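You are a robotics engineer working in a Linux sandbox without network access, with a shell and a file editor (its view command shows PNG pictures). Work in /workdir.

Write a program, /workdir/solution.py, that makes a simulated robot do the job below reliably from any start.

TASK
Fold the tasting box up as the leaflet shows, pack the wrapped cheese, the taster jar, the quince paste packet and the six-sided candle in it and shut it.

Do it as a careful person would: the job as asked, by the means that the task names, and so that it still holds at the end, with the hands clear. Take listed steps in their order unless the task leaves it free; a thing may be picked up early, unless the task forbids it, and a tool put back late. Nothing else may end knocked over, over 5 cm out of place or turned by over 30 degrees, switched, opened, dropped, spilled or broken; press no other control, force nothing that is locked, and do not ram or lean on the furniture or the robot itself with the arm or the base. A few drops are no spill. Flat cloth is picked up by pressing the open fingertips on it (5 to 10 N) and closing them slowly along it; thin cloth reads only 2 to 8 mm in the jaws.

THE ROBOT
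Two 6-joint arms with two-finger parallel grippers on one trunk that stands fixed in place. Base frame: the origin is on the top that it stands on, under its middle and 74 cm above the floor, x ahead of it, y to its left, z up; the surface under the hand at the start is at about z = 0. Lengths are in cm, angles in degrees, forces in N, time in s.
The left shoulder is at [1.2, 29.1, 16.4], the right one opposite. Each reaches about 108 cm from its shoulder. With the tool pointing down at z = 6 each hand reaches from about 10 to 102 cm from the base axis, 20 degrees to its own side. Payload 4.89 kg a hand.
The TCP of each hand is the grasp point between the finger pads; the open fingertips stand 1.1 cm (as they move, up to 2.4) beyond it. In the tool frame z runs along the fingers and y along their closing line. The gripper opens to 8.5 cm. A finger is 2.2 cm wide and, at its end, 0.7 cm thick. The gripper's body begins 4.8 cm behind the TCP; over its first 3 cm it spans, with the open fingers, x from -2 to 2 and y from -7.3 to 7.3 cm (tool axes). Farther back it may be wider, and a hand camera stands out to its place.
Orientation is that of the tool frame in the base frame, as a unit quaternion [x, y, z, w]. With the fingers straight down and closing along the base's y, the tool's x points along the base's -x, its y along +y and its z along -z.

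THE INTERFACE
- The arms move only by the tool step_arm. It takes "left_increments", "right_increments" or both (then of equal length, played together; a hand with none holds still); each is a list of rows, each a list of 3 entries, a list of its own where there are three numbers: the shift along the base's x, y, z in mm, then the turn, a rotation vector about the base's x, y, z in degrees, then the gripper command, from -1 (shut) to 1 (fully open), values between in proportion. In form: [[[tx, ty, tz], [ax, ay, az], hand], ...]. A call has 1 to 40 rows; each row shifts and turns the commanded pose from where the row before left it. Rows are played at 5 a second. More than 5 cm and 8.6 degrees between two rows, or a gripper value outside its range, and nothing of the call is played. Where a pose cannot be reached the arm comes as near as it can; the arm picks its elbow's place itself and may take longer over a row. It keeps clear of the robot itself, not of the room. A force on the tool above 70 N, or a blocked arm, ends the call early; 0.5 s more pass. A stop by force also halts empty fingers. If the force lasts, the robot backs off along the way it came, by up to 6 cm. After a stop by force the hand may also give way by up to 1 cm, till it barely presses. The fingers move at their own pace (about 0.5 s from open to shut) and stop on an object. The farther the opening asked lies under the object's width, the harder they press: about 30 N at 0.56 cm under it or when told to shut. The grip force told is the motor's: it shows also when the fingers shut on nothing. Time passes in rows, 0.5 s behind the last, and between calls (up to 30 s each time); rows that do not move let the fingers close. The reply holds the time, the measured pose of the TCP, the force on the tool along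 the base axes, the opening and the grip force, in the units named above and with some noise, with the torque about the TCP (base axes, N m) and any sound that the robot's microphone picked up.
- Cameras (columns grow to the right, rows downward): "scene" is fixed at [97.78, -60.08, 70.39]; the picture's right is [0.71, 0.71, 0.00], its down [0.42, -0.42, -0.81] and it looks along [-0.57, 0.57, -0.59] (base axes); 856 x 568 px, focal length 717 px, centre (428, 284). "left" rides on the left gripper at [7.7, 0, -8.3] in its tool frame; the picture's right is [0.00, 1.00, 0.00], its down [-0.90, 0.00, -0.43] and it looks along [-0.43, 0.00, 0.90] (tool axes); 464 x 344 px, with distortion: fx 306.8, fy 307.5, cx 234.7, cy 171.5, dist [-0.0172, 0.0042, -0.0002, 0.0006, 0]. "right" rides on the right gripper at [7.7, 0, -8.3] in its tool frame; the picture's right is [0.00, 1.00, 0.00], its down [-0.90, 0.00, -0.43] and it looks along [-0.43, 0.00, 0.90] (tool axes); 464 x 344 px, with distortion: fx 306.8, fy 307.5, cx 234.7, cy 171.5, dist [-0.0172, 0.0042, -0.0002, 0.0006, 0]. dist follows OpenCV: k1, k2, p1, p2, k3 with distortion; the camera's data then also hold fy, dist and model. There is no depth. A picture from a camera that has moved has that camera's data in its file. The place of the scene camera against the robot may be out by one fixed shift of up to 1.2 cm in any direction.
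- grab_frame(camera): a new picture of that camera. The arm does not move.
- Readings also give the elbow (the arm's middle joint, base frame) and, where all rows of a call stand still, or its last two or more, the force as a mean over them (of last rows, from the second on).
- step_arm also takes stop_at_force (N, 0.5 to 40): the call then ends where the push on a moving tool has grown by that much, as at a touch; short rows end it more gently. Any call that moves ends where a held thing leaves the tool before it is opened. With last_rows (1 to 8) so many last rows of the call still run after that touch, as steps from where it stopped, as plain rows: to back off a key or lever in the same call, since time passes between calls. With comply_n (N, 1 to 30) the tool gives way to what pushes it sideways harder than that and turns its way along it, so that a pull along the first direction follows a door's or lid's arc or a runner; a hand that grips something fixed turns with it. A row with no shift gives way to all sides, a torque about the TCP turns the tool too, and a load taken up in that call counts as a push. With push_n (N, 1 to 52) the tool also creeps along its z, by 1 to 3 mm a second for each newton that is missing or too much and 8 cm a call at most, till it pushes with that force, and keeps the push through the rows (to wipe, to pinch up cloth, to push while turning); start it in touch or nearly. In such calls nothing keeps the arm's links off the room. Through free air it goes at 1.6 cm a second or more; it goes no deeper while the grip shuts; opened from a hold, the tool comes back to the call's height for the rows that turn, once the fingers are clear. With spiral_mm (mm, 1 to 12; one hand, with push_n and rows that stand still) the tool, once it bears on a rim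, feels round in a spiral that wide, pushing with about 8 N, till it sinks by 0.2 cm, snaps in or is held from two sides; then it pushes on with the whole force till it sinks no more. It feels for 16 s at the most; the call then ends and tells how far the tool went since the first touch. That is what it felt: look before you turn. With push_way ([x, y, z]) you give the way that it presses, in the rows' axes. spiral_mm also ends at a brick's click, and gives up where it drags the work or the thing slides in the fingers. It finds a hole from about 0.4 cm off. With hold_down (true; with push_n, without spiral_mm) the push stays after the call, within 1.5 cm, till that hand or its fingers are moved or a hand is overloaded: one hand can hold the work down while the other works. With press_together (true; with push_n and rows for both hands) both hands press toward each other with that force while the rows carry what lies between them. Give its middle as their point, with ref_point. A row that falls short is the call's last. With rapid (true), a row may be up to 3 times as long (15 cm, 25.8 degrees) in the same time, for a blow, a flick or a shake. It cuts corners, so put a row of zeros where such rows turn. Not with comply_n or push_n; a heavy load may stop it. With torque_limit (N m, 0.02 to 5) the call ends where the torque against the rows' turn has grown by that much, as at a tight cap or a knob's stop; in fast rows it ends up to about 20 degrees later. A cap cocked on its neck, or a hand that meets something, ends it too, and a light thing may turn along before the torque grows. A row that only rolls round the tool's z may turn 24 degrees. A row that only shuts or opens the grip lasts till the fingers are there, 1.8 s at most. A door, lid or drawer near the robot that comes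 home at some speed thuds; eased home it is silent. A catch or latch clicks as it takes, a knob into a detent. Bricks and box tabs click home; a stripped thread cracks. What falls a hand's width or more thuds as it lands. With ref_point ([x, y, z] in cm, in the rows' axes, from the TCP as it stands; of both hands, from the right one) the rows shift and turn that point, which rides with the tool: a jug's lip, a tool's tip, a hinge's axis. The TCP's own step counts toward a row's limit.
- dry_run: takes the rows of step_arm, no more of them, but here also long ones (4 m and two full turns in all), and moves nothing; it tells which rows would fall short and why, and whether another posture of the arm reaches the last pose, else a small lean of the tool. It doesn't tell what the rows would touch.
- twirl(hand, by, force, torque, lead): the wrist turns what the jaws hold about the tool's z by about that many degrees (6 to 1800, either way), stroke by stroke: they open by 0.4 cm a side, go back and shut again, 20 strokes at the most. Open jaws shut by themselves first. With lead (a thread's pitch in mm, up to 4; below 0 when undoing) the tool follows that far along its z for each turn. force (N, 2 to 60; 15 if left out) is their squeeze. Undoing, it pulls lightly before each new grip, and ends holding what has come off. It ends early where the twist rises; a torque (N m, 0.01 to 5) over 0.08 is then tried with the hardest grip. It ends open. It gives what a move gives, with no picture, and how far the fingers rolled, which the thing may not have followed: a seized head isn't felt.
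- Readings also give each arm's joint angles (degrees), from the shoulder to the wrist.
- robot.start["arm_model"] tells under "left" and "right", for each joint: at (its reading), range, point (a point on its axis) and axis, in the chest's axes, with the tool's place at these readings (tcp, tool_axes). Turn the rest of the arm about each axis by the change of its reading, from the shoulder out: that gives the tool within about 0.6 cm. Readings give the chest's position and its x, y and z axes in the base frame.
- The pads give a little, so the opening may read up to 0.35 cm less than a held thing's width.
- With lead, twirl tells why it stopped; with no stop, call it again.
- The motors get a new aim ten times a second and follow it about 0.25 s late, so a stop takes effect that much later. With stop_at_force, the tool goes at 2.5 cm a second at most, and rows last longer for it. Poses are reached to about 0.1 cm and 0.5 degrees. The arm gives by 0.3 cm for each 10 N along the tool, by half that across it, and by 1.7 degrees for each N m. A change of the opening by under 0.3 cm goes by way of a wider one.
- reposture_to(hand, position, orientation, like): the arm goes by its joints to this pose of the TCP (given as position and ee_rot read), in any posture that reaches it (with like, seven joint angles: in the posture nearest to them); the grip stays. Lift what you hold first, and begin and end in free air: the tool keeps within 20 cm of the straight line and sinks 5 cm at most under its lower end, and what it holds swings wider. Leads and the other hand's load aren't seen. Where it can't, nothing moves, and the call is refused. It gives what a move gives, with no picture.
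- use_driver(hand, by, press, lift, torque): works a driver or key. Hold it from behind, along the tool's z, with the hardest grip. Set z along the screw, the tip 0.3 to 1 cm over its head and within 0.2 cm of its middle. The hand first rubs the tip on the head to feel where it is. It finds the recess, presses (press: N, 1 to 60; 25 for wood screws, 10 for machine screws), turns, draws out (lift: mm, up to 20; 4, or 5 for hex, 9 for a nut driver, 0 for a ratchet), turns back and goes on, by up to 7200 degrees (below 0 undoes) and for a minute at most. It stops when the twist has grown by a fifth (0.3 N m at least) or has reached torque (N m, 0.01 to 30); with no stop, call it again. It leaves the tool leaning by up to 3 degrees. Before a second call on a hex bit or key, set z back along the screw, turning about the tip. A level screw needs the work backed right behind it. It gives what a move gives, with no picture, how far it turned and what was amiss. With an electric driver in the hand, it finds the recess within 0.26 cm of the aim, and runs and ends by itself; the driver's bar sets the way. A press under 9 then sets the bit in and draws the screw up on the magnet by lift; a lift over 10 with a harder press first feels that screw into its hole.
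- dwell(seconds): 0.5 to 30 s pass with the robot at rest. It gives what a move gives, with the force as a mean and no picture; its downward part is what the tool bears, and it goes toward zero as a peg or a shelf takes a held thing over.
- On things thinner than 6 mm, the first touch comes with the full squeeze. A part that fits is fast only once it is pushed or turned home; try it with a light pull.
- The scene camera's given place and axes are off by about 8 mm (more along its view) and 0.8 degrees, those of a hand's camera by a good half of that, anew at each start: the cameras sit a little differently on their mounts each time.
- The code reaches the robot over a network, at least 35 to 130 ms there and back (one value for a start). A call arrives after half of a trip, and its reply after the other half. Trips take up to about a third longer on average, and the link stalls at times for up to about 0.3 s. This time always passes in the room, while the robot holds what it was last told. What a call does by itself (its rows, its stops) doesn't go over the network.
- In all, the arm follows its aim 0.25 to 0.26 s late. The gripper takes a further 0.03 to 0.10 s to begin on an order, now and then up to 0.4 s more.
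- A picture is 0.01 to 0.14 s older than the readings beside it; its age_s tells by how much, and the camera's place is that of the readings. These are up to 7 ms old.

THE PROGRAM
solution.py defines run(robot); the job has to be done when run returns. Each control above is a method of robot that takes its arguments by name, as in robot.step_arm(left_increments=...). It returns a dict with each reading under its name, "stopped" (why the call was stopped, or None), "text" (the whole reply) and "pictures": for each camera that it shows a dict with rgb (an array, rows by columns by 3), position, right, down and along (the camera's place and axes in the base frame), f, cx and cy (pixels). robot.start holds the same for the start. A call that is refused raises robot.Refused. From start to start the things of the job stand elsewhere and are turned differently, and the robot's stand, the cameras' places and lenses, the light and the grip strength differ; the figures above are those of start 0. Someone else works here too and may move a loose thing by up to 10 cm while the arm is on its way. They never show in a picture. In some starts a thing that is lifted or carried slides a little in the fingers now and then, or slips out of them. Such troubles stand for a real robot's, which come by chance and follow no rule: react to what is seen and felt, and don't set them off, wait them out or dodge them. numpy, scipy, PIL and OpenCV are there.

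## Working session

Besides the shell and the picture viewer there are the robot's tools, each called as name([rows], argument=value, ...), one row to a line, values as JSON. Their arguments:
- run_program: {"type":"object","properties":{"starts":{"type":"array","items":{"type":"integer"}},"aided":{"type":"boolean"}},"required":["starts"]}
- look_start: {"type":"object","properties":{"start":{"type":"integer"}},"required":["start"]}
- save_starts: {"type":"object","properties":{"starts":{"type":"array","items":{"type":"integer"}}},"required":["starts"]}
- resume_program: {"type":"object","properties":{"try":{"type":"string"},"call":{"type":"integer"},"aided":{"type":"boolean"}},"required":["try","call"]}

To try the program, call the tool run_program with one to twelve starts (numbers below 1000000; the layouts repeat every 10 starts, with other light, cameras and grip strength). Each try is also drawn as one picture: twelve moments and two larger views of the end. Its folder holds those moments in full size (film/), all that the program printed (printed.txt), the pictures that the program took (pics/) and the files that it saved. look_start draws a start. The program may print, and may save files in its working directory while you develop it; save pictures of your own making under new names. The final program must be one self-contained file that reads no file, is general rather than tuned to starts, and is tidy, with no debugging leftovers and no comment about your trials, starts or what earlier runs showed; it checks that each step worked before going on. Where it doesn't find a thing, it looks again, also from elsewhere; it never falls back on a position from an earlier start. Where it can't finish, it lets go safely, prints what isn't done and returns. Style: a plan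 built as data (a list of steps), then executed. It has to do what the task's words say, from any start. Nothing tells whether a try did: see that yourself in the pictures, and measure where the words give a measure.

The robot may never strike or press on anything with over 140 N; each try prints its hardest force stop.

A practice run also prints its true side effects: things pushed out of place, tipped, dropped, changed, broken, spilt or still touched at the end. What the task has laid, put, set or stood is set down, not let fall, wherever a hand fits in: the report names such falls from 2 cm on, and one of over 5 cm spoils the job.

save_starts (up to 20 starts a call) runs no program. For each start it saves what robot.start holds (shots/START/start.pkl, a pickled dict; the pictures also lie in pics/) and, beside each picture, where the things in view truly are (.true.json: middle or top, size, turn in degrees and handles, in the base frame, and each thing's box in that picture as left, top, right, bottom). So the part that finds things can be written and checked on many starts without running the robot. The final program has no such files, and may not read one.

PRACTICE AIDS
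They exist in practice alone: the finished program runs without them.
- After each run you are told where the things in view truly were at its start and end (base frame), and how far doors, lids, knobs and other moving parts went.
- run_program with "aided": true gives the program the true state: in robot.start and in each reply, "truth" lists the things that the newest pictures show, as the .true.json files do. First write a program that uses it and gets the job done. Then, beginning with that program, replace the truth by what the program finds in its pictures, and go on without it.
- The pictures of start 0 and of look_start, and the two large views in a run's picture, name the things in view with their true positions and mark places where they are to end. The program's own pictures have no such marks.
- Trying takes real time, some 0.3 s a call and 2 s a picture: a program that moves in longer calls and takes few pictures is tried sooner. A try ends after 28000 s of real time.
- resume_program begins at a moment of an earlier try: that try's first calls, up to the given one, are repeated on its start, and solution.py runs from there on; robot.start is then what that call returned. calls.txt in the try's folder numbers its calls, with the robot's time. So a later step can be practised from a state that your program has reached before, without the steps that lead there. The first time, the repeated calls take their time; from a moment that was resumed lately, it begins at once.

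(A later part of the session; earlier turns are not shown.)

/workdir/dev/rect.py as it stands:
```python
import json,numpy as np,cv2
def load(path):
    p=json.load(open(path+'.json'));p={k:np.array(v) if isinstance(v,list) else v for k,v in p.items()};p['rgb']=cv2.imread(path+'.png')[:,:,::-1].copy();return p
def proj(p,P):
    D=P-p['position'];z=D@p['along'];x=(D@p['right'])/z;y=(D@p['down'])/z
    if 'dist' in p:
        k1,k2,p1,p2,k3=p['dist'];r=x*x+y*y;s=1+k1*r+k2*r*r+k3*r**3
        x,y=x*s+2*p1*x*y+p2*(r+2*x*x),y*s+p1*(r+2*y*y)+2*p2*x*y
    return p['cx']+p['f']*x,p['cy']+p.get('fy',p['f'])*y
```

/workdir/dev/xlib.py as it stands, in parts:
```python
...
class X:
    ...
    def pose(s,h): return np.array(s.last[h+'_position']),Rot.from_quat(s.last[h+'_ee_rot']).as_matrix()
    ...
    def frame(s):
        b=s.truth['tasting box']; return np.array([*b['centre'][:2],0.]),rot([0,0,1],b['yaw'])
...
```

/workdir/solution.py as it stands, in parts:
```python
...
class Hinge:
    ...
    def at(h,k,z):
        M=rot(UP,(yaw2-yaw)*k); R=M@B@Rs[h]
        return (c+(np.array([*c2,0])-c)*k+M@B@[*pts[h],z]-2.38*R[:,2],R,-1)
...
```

View /workdir/v/a.png

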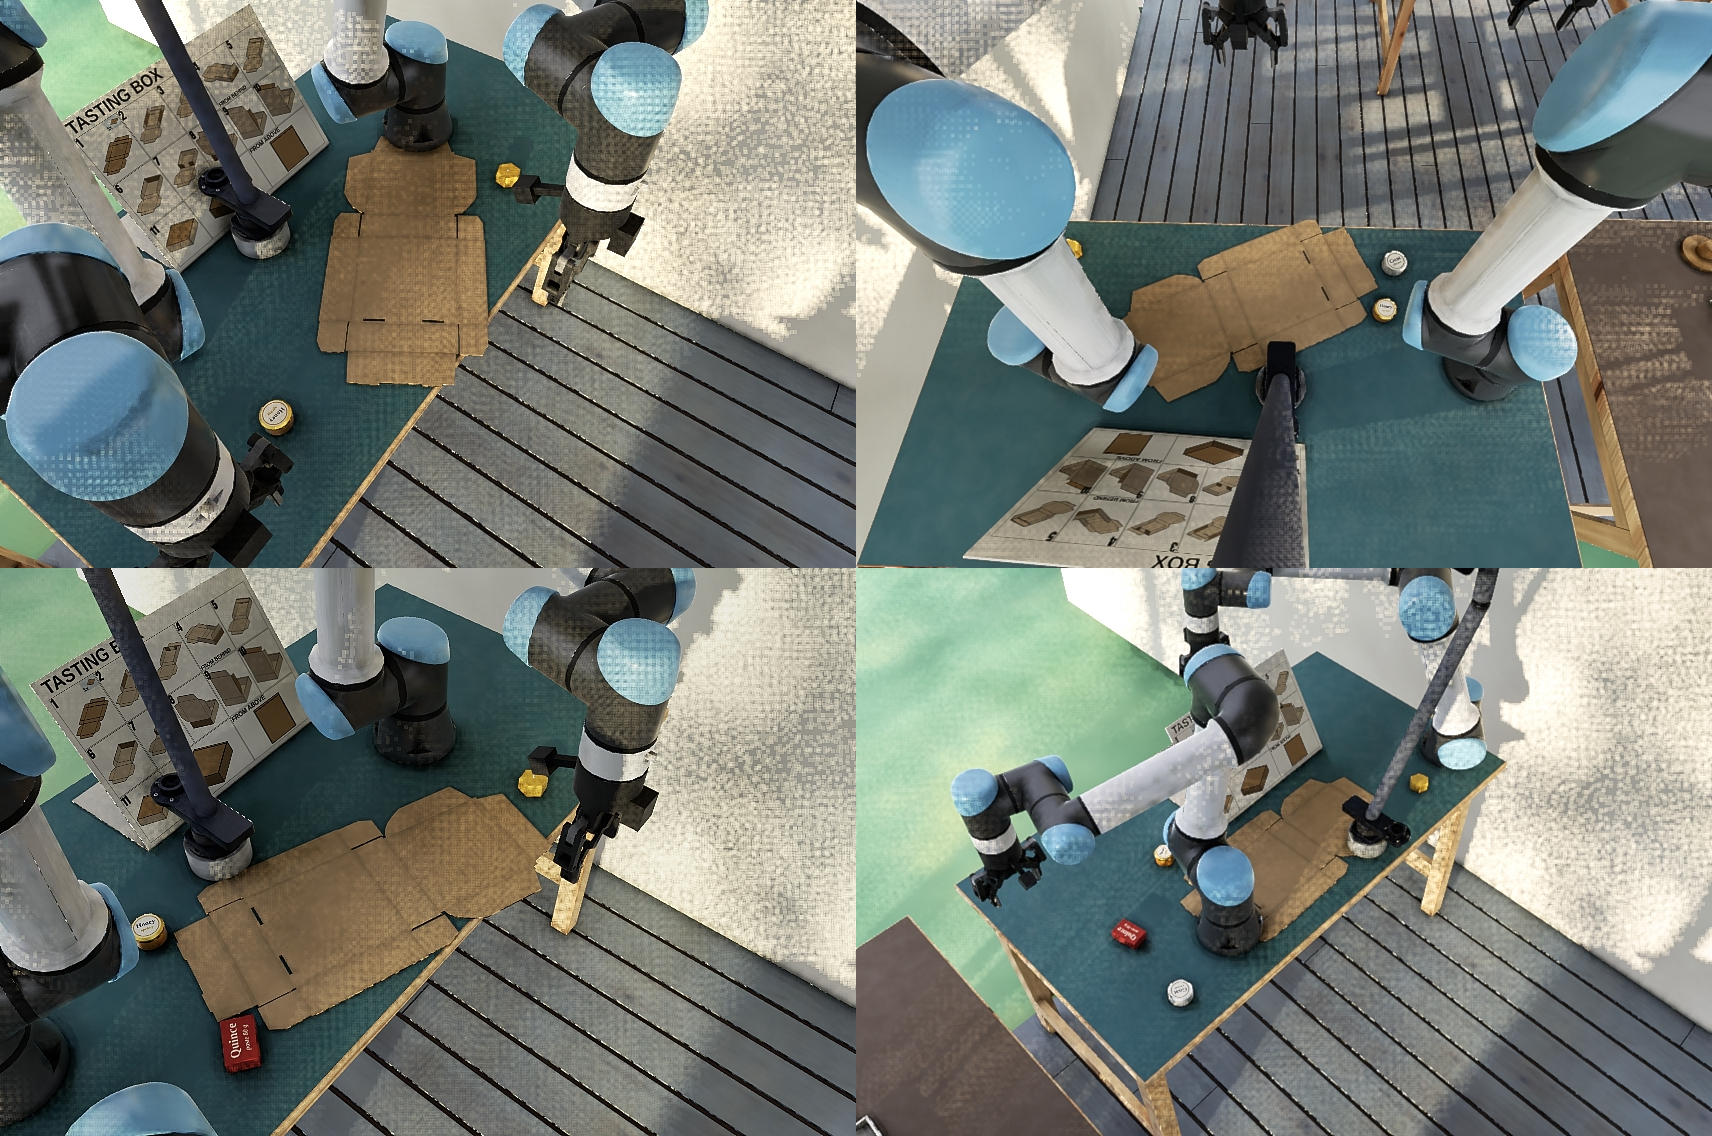

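```bash
mkdir -p /workdir/src; cd /workdir; cat > src/a_geometry.py <<'EOF'
"""Folds the tasting box as its leaflet shows, packs the four things in it and shuts it."""
import re
from collections import namedtuple

import cv2
import numpy as np
from scipy.ndimage import map_coordinates
from scipy.optimize import least_squares
from scipy.spatial.transform import Rotation

# ---------------------------------------------------------------- geometry (cm, degrees)

HANDS = ('left', 'right')
X, Y, UP = np.eye(3)
OPEN = 8.5

Pose = namedtuple('Pose', 'p R w')          # TCP, tool axes, opening


def sind(a):
    return np.sin(np.radians(a))


def cosd(a):
    return np.cos(np.radians(a))


def unit(v):
    return np.asarray(v, float) / np.linalg.norm(v)


def wrap(a):
    return (a + 180) % 360 - 180


def other(hand):
    return HANDS[hand == 'left']


def steps(a, b, size):
    """Values from a to b, both included, at most `size` apart."""
    return np.linspace(a, b, max(1, int(np.ceil(abs(b - a) / size))) + 1)


def turn(yaw):
    """Rotation matrices about the vertical."""
    c, s, o = cosd(yaw), sind(yaw), np.zeros_like(yaw, float)
    return np.stack([np.stack(row, -1) for row in ((c, -s, o), (s, c, o), (o, o, o + 1))], -2)


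def put(place, points):
    """Points of a thing's own frame in the base frame; a place is (x, y, yaw)."""
    return np.asarray(points, float) @ turn(place[2]).T + [place[0], place[1], 0]


def take(place, points):
    """Points of the base frame in a thing's own frame."""
    return (np.asarray(points, float) - [place[0], place[1], 0]) @ turn(place[2])


def tool(along, camera):
    """Tool axes with the fingers pointing `along` and the camera towards `camera`."""
    z = unit(along)
    x = unit(np.asarray(camera, float) - z * (z @ camera))
    return np.column_stack([x, np.cross(z, x), z])


def tip_length(w):
    """How far the fingertips stand beyond the TCP at an opening."""
    return np.sqrt(32.5 - (w / 2 - .6) ** 2) - 3.29


def tip_pose(tip, along, camera, w=0.):
    """The pose that has the middle between the fingertips at `tip`."""
    R = tool(along, camera)
    return Pose(np.asarray(tip, float) - tip_length(w) * R[:, 2], R, w)


def placed(place, pose):
    return Pose(put(place, pose.p), turn(place[2]) @ pose.R, pose.w)


def moved(pose, shift=0., w=None):
    return Pose(pose.p + shift, pose.R, pose.w if w is None else w)


# ---------------------------------------------------------------- the arms

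SHOULDER = np.array([6, 42, 16.39])
MIRROR = {'left': np.array([1., 1, 1]), 'right': np.array([1., -1, 1])}
JOINT_RANGE = np.array([[-170, 170], [-95, 112], [2, 164], [-66, 273], [12, 168], [-175, 175]], float)
UPPER, FORE, OFFSET, WRIST, REACH = 42.5, 39.2, 13.4, 10., 24.2


def dot(a, b):
    return (a * b).sum(-1)


def arm_plane(q1):
    o = np.zeros_like(q1)
    return np.stack([cosd(q1), -sind(q1), o], -1), np.stack([sind(q1), cosd(q1), o], -1)


def joints(hand, p, R):
    """Joint angles for tool poses (any leading shape); NaN where a pose is out of reach."""
    z, x = R[..., 2] * MIRROR[hand], R[..., 0] * MIRROR[hand]
    wrist = p * MIRROR[hand] - REACH * z - SHOULDER
    with np.errstate(invalid='ignore', divide='ignore'):
        q1 = -np.degrees(np.arctan2(wrist[..., 1], wrist[..., 0])
                         + np.arcsin(OFFSET / np.hypot(wrist[..., 0], wrist[..., 1])))
        e, n = arm_plane(q1)
        q5 = np.degrees(np.arccos(-dot(z, n)))
        a = np.degrees(np.arctan2(-dot(z, e), -z[..., 2]))
        u = cosd(a)[..., None] * e - sind(a)[..., None] * UP
        r, h = dot(wrist - WRIST * u, e), wrist[..., 2] - WRIST * u[..., 2]
        q3 = np.degrees(np.arccos((r * r + h * h - UPPER ** 2 - FORE ** 2) / (2 * UPPER * FORE)))
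    q2 = np.degrees(np.arctan2(r, h) - np.arctan2(FORE * sind(q3), UPPER + FORE * cosd(q3)))
    q6 = np.degrees(np.arctan2(dot(np.cross(u, x), z), -dot(u, x)))
    return np.stack([wrap(q1), q2, q3, (q2 + q3 - a + 66) % 360 - 66, q5, q6], -1)


def skeleton(q):
    """The left arm's sideways axis, elbow, wrist point, wrist axis and tool axes z and x."""
    c = [q[..., i, None] for i in range(6)]
    e, n = arm_plane(q[..., 0])
    elbow = SHOULDER + UPPER * (sind(c[1]) * e + cosd(c[1]) * UP)
    wrist = elbow + FORE * (sind(c[1] + c[2]) * e + cosd(c[1] + c[2]) * UP)
    a = c[1] + c[2] - c[3]
    u = cosd(a) * e - sind(a) * UP
    z = -sind(c[4]) * (sind(a) * e + cosd(a) * UP) - cosd(c[4]) * n
    return n, elbow, wrist, u, z, np.cross(z, u) * sind(c[5]) - u * cosd(c[5])


def tool_at(hand, q):
    n, _, wrist, u, z, x = skeleton(q)
    z, x = z * MIRROR[hand], x * MIRROR[hand]
    return (wrist - OFFSET * n + WRIST * u) * MIRROR[hand] + REACH * z, np.stack([x, np.cross(z, x), z], -1)


# The arm as balls: first the links from the shoulder out, then the gripper, last the fingers.
LINK_RADII = [7, 6.5] + [6.3] * 2 + [5.2] * 6 + [5.8] * 3 + [4.2] * 7 + [4.4] * 6
GRIPPER = np.array([[0, 0, -26.5, 4.2], [0, 0, -21.5, 4.3], [0, 0, -16.5, 4.1], [0, 0, -12, 3.9], [0, 0, -8, 3.7],
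                    [8.2, 0, -9.5, 2.6], [5, 0, -11, 1.8], [-4.2, 1.2, -9.8, 2.1], [-4.2, -1.2, -9.8, 2.1]])
RADII = np.array(LINK_RADII + list(GRIPPER[:, 3]) + [1.9, 1.6, 1.1, 1.1] * 2)
ROOT, OUTER, HAND_BALLS = slice(0, 8), slice(20, None), slice(len(LINK_RADII), None)
FINGERS = np.isin(np.arange(len(RADII)), len(RADII) - np.array([1, 2, 5, 6]))


def balls(hand, q, w):
    """Middles of the arm's balls for joint angles (..., 6) and openings (...)."""
    n, elbow, wrist, u, z, x = skeleton(q)
    y, w = np.cross(z, x), np.asarray(w, float)[..., None]
    top = SHOULDER + 0 * n
    links = ([top - 11 * UP, top + UP, top - 8 * n, top - 15.5 * n]
             + [top + (elbow - top) * t - 13.8 * n for t in np.arange(1, 7) / 7]
             + [elbow - d * n for d in (2, 8, 14.5)]
             + [elbow + (wrist - elbow) * t - .7 * n for t in np.arange(1, 8) / 8]
             + [wrist - d * n for d in (-1.5, 3.5, 8.5)]
             + [wrist - OFFSET * n + d * u for d in (-1.5, 2.5, 6.5)])
    tcp = wrist - OFFSET * n + WRIST * u + REACH * z
    gripper = [tcp + a * x + b * y + c * z for a, b, c, _ in GRIPPER]
    tip = tip_length(w)
    finger = ((4.5 + .13 * w, -5.8), (1.9 + .38 * w, tip - 5.6), (w / 2 + .2, tip - 2.8), (w / 2 + .1, tip - .9))
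    return np.stack(links + gripper + [tcp + s * b * y + c * z for s in (1, -1) for b, c in finger], -2) * MIRROR[hand]


def gap(a, ra, b, rb):
    """The least distance between two sets of balls."""
    d2 = dot(a, a)[..., :, None] + dot(b, b)[..., None, :] - 2 * a @ np.swapaxes(b, -1, -2)
    return (np.sqrt(np.maximum(d2, 0)) - ra[:, None] - rb).min((-1, -2))


MAST = np.array([[0, 0, 2.5, 6.2], [5, 0, 10.5, 3.8], [0, 0, 10.5, 4], [-6, 0, 10.5, 3.8]]
                + [[-.2 * (z - 13), 0, z, 3.2] for z in range(15, 90, 5)])
EOF
cat > dev/ov.py <<'EOF'
import sys,pickle; sys.path.insert(0,'dev'); exec(open('src/a_geometry.py').read())
from rect import proj
out=[]
for k in (2,7,8,3):
    s=pickle.load(open(f'shots/{k}/start.pkl','rb')); P={a:(np.array(b) if isinstance(b,list) else b) for a,b in s['pictures']['scene'].items()}; im=P['rgb'][:,:,::-1].copy()
    B=[MAST]
    for h in HANDS:
        R=Rotation.from_quat(s[h+'_ee_rot']).as_matrix(); q=joints(h,np.array(s[h+'_position']),R)
        p2,R2=tool_at(h,q); print(q.round(1),s[h+'_joint angles'],np.abs(p2-s[h+'_position']).max().round(3),np.abs(R2-R).max().round(3))
        B.append(np.c_[balls(h,q,8.5),RADII])
    for b in np.vstack(B):
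        u,v=proj(P,b[:3]); d=(b[:3]-P['position'])@P['along']
        if d>5: cv2.circle(im,(int(u),int(v)),int(b[3]*P['f']/d),(0,255,255),1)
    out.append(im)
cv2.imwrite('v/a.png',cv2.vconcat([cv2.hconcat(out[:2]),cv2.hconcat(out[2:])]))
rng=np.random.default_rng(0); q=rng.uniform([-100,-40,30,20,30,-170],[100,60,150,160,150,170],(1000,6))
for h in HANDS:
    p,R=tool_at(h,q); d=np.abs(joints(h,p,R)-q).max(1); print((d<1e-3).mean())
EOF
python3 dev/ov.py
```

```text
[23.9 16.1 83.5 99.6 90.  23.9] [23.9, 16.1, 0.0, 83.5, 99.7, 90.0, 23.9] 0.0 0.0
[-19.7 -16.9 110.5  93.6  90.  -19.7] [-19.8, -16.9, 0.0, 110.6, 93.7, 90.0, -19.8] 0.0 0.0
[ 13.1   5.1  98.9 104.   90.   13.1] [13.1, 5.1, 0.0, 99.0, 104.1, 90.0, 13.1] 0.0 0.0
[-15.1  13.5  85.5  99.   90.  -14.9] [-15.1, 13.4, 0.0, 85.5, 99.0, 90.0, -15.0] 0.0 0.0
[-75.4 -13.  111.7  98.7  90.  -75.4] [-75.4, -13.0, 0.0, 111.8, 98.8, 90.0, -75.4] 0.0 0.0
[39.8 20.4 70.1 90.5 90.  39.8] [39.8, 20.3, 0.0, 70.2, 90.5, 90.0, 39.8] 0.0 0.0
[18.8  9.6 81.8 91.4 90.  18.8] [18.7, 9.6, 0.0, 81.9, 91.5, 90.0, 18.7] 0.0 0.0
[ -8.8  20.   80.2 100.2  90.1  -8.8] [-8.8, 20.0, 0.0, 80.2, 100.2, 90.1, -8.8] 0.0 0.0
0.948
0.948
```

View /workdir/v/a.png

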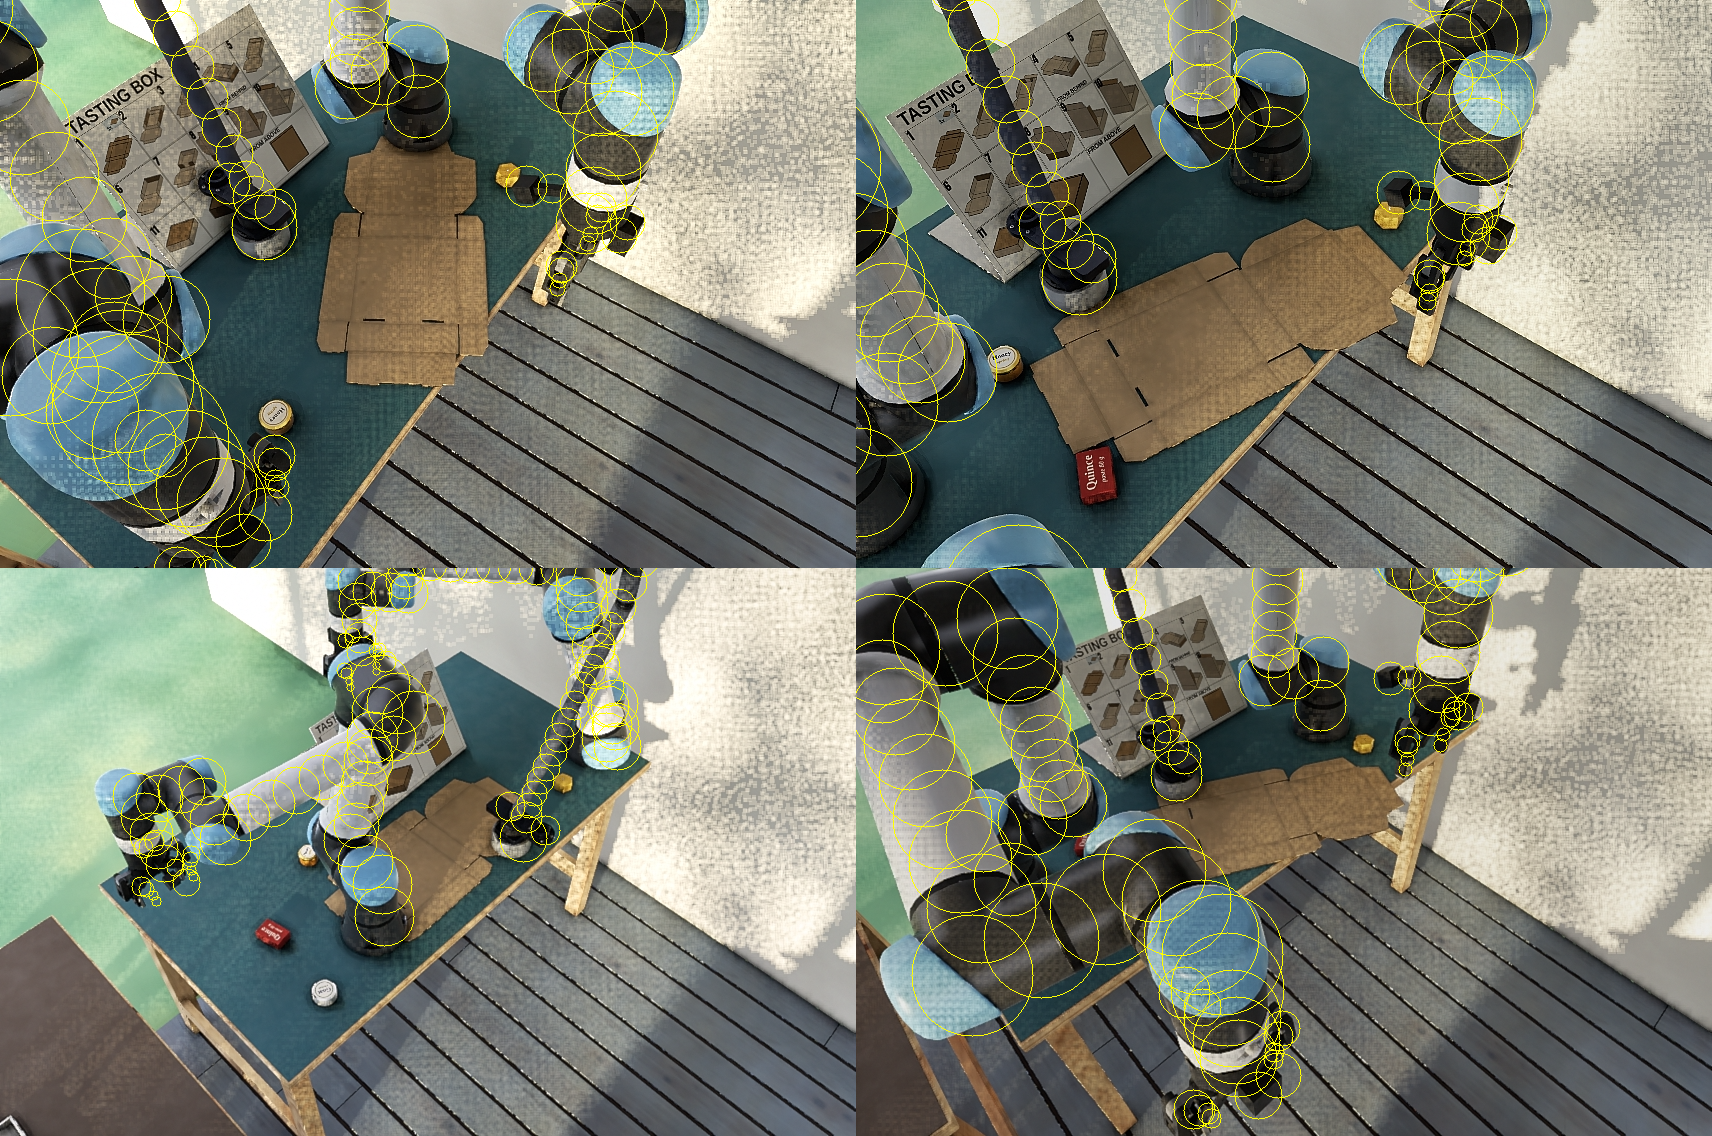

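```bash
cd /workdir; cat > src/b_motion.py <<'EOF'


# ---------------------------------------------------------------- moving the arms

class Trouble(Exception):
    """A step did not go as planned."""


class Arms:
    """Plays lists of poses and keeps track of what the arms were told and what they feel."""

    def __init__(self, robot):
        self.robot = robot
        self.last = robot.start
        self.heard = []
        self.pressing = set()
        self.aim = {hand: self.pose(hand) for hand in HANDS}

    def pose(self, hand):
        R = Rotation.from_quat(self.last[hand + '_ee_rot']).as_matrix()
        return Pose(np.array(self.last[hand + '_position']), R, min(OPEN, self.width(hand)))

    def width(self, hand):
        return max(0., self.last[hand + '_grip_width'])

    def force(self, hand):
        return np.array(self.last[hand + '_ft_force'])

    def settle(self, hand):
        """Takes the measured pose as the commanded one; true in free air and after a stop."""
        self.aim[hand] = moved(self.pose(hand), w=self.aim[hand].w)

    def rows(self, hand, way, speed):
        """The rows along a way, each with the pose that it ends at."""
        rows, a = [], self.aim[hand]
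        for b in way:
            shift = b.p - a.p
            spin = Rotation.from_matrix(b.R @ a.R.T).as_rotvec(degrees=True)
            n = max(1, int(np.ceil(max(np.linalg.norm(shift) / speed, np.linalg.norm(spin) / 8))))
            row = [list(shift * 10 / n), list(spin / n), float(np.clip(2 * b.w / OPEN - 1, -1, 1))]
            rows += [(row, b)] * n
            a = b
        return rows

    def play(self, ways, speed=3., still=1, **options):
        """Moves along {hand: poses}; tells whether a touch that was asked for ended the move."""
        rows = {hand: self.rows(hand, way, speed) for hand, way in ways.items()}
        count = max(map(len, rows.values())) + still
        for some in rows.values():
            some += [([[0, 0, 0], [0, 0, 0], some[-1][0][2]], some[-1][1])] * (count - len(some))
        for first in range(0, count, 40):
            part = {hand + '_increments': [row for row, _ in some[first:first + 40]] for hand, some in rows.items()}
            self.last = self.robot.step_arm(**part, **options)
            self.heard += re.findall(r'\w+', ' '.join(re.findall(r'heard: (.*)', self.last['text'])))
            stop = self.last['stopped']
            if not stop:
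                continue
            row = re.search(r'row (\d+)', stop)
            done = min(count, first + (int(row.group(1)) if row else 1)) - 1
            for hand, some in rows.items():
                self.aim[hand] = moved(self.pose(hand), w=some[done][1].w)
            if 'as much as was asked' in stop:
                return True
            if 'left the tool' not in stop:
                raise Trouble(stop)
            rest = {hand: list({id(pose): pose for _, pose in some[done:]}.values()) for hand, some in rows.items()}
            return self.play(rest, speed, still, **options)
        self.aim.update({hand: way[-1] for hand, way in ways.items()})
        return False

    def go(self, hand, *way, **options):
        return self.play({hand: list(way)}, **options)

    def shift(self, hand, by, w=None, **options):
        return self.go(hand, moved(self.aim[hand], by, w), **options)

    def touch(self, hand, by, force=3):
        return self.shift(hand, by, speed=.2, still=0, stop_at_force=force)

    def feel(self, hand):
        """The force on a hand at rest, as a mean."""
        self.shift(hand, 0, still=4)
        return self.force(hand)


def sweep(hand, a, b):
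    """Joint angles on the straight way in joint space between two poses."""
    qa, qb = joints(hand, a.p, a.R), joints(hand, b.p, b.R)
    span = np.nan_to_num(np.abs(qb - qa) * [1.3, 1.3, 1, 1, 1, 1]).max()
    return np.linspace(qa, qb, 2 + int(span / 5))
EOF
cat > dev/s1.py <<'EOF'
import pickle
def run(robot):
    A=Arms(robot); pics=[]; truth={}
    def grab(c):
        r=robot.grab_frame(camera=c); A.last=r
        for o in r['truth']: truth[o['name']]=o
        pics.append(dict(r['pictures'][c],cam=c,poses={h:tuple(A.pose(h)) for h in HANDS}))
    def to(goals):
        ways={}
        for h,g in goals.items():
            ways[h]=[Pose(p,R,g.w) for p,R in zip(*tool_at(h,sweep(h,A.aim[h],g)))][1:]
        A.play(ways,speed=4.5,still=2)
        for h in goals:
            e=np.linalg.norm(A.pose(h).p-A.aim[h].p)
            if e>.3: print('short',h,e)
            A.settle(h)
    grab('scene')
    A.play({h:[moved(A.aim[h],(45-A.aim[h].p[2])*UP)] for h in HANDS})
    def view(h,p,az): return Pose(np.array(p,float)*MIRROR[h],tool(-UP,-np.array([cosd(az),sind(az),0])*MIRROR[h]),OPEN)
    for az in (90,20,-50,-125,-175):
        to({h:view(h,(34,27,45),az) for h in HANDS})
        for h in HANDS: grab(h)
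    grab('scene')
    b=truth['tasting box']; pl=(*b['centre'][:2],b['yaw'])
    for h in HANDS:
        to({other(h):view(other(h),(34,50,45),0)})
        for y,d in ((-8,1),(22,-1)) if (h=='left')==(abs(pl[2])<90) else ((-8,1),(22,-1)):
            c=put(pl,[0,y,0]); c[0]=max(c[0],22); base=SHOULDER*MIRROR[h]; az0=np.degrees(np.arctan2(*(c-base)[1::-1]))+80*d
            f=np.array([cosd(az0),sind(az0),0]); to({h:Pose(c+31*UP-2*f,tool(-UP,-f),OPEN)}); grab(h)
        to({h:view(h,(34,50,45),0)})
    grab('scene')
    pickle.dump((pics,truth),open('survey.pkl','wb')); print(A.last['clock'])
EOF
cat src/a_geometry.py src/b_motion.py dev/s1.py > solution.py
```

```text
(no output)
```

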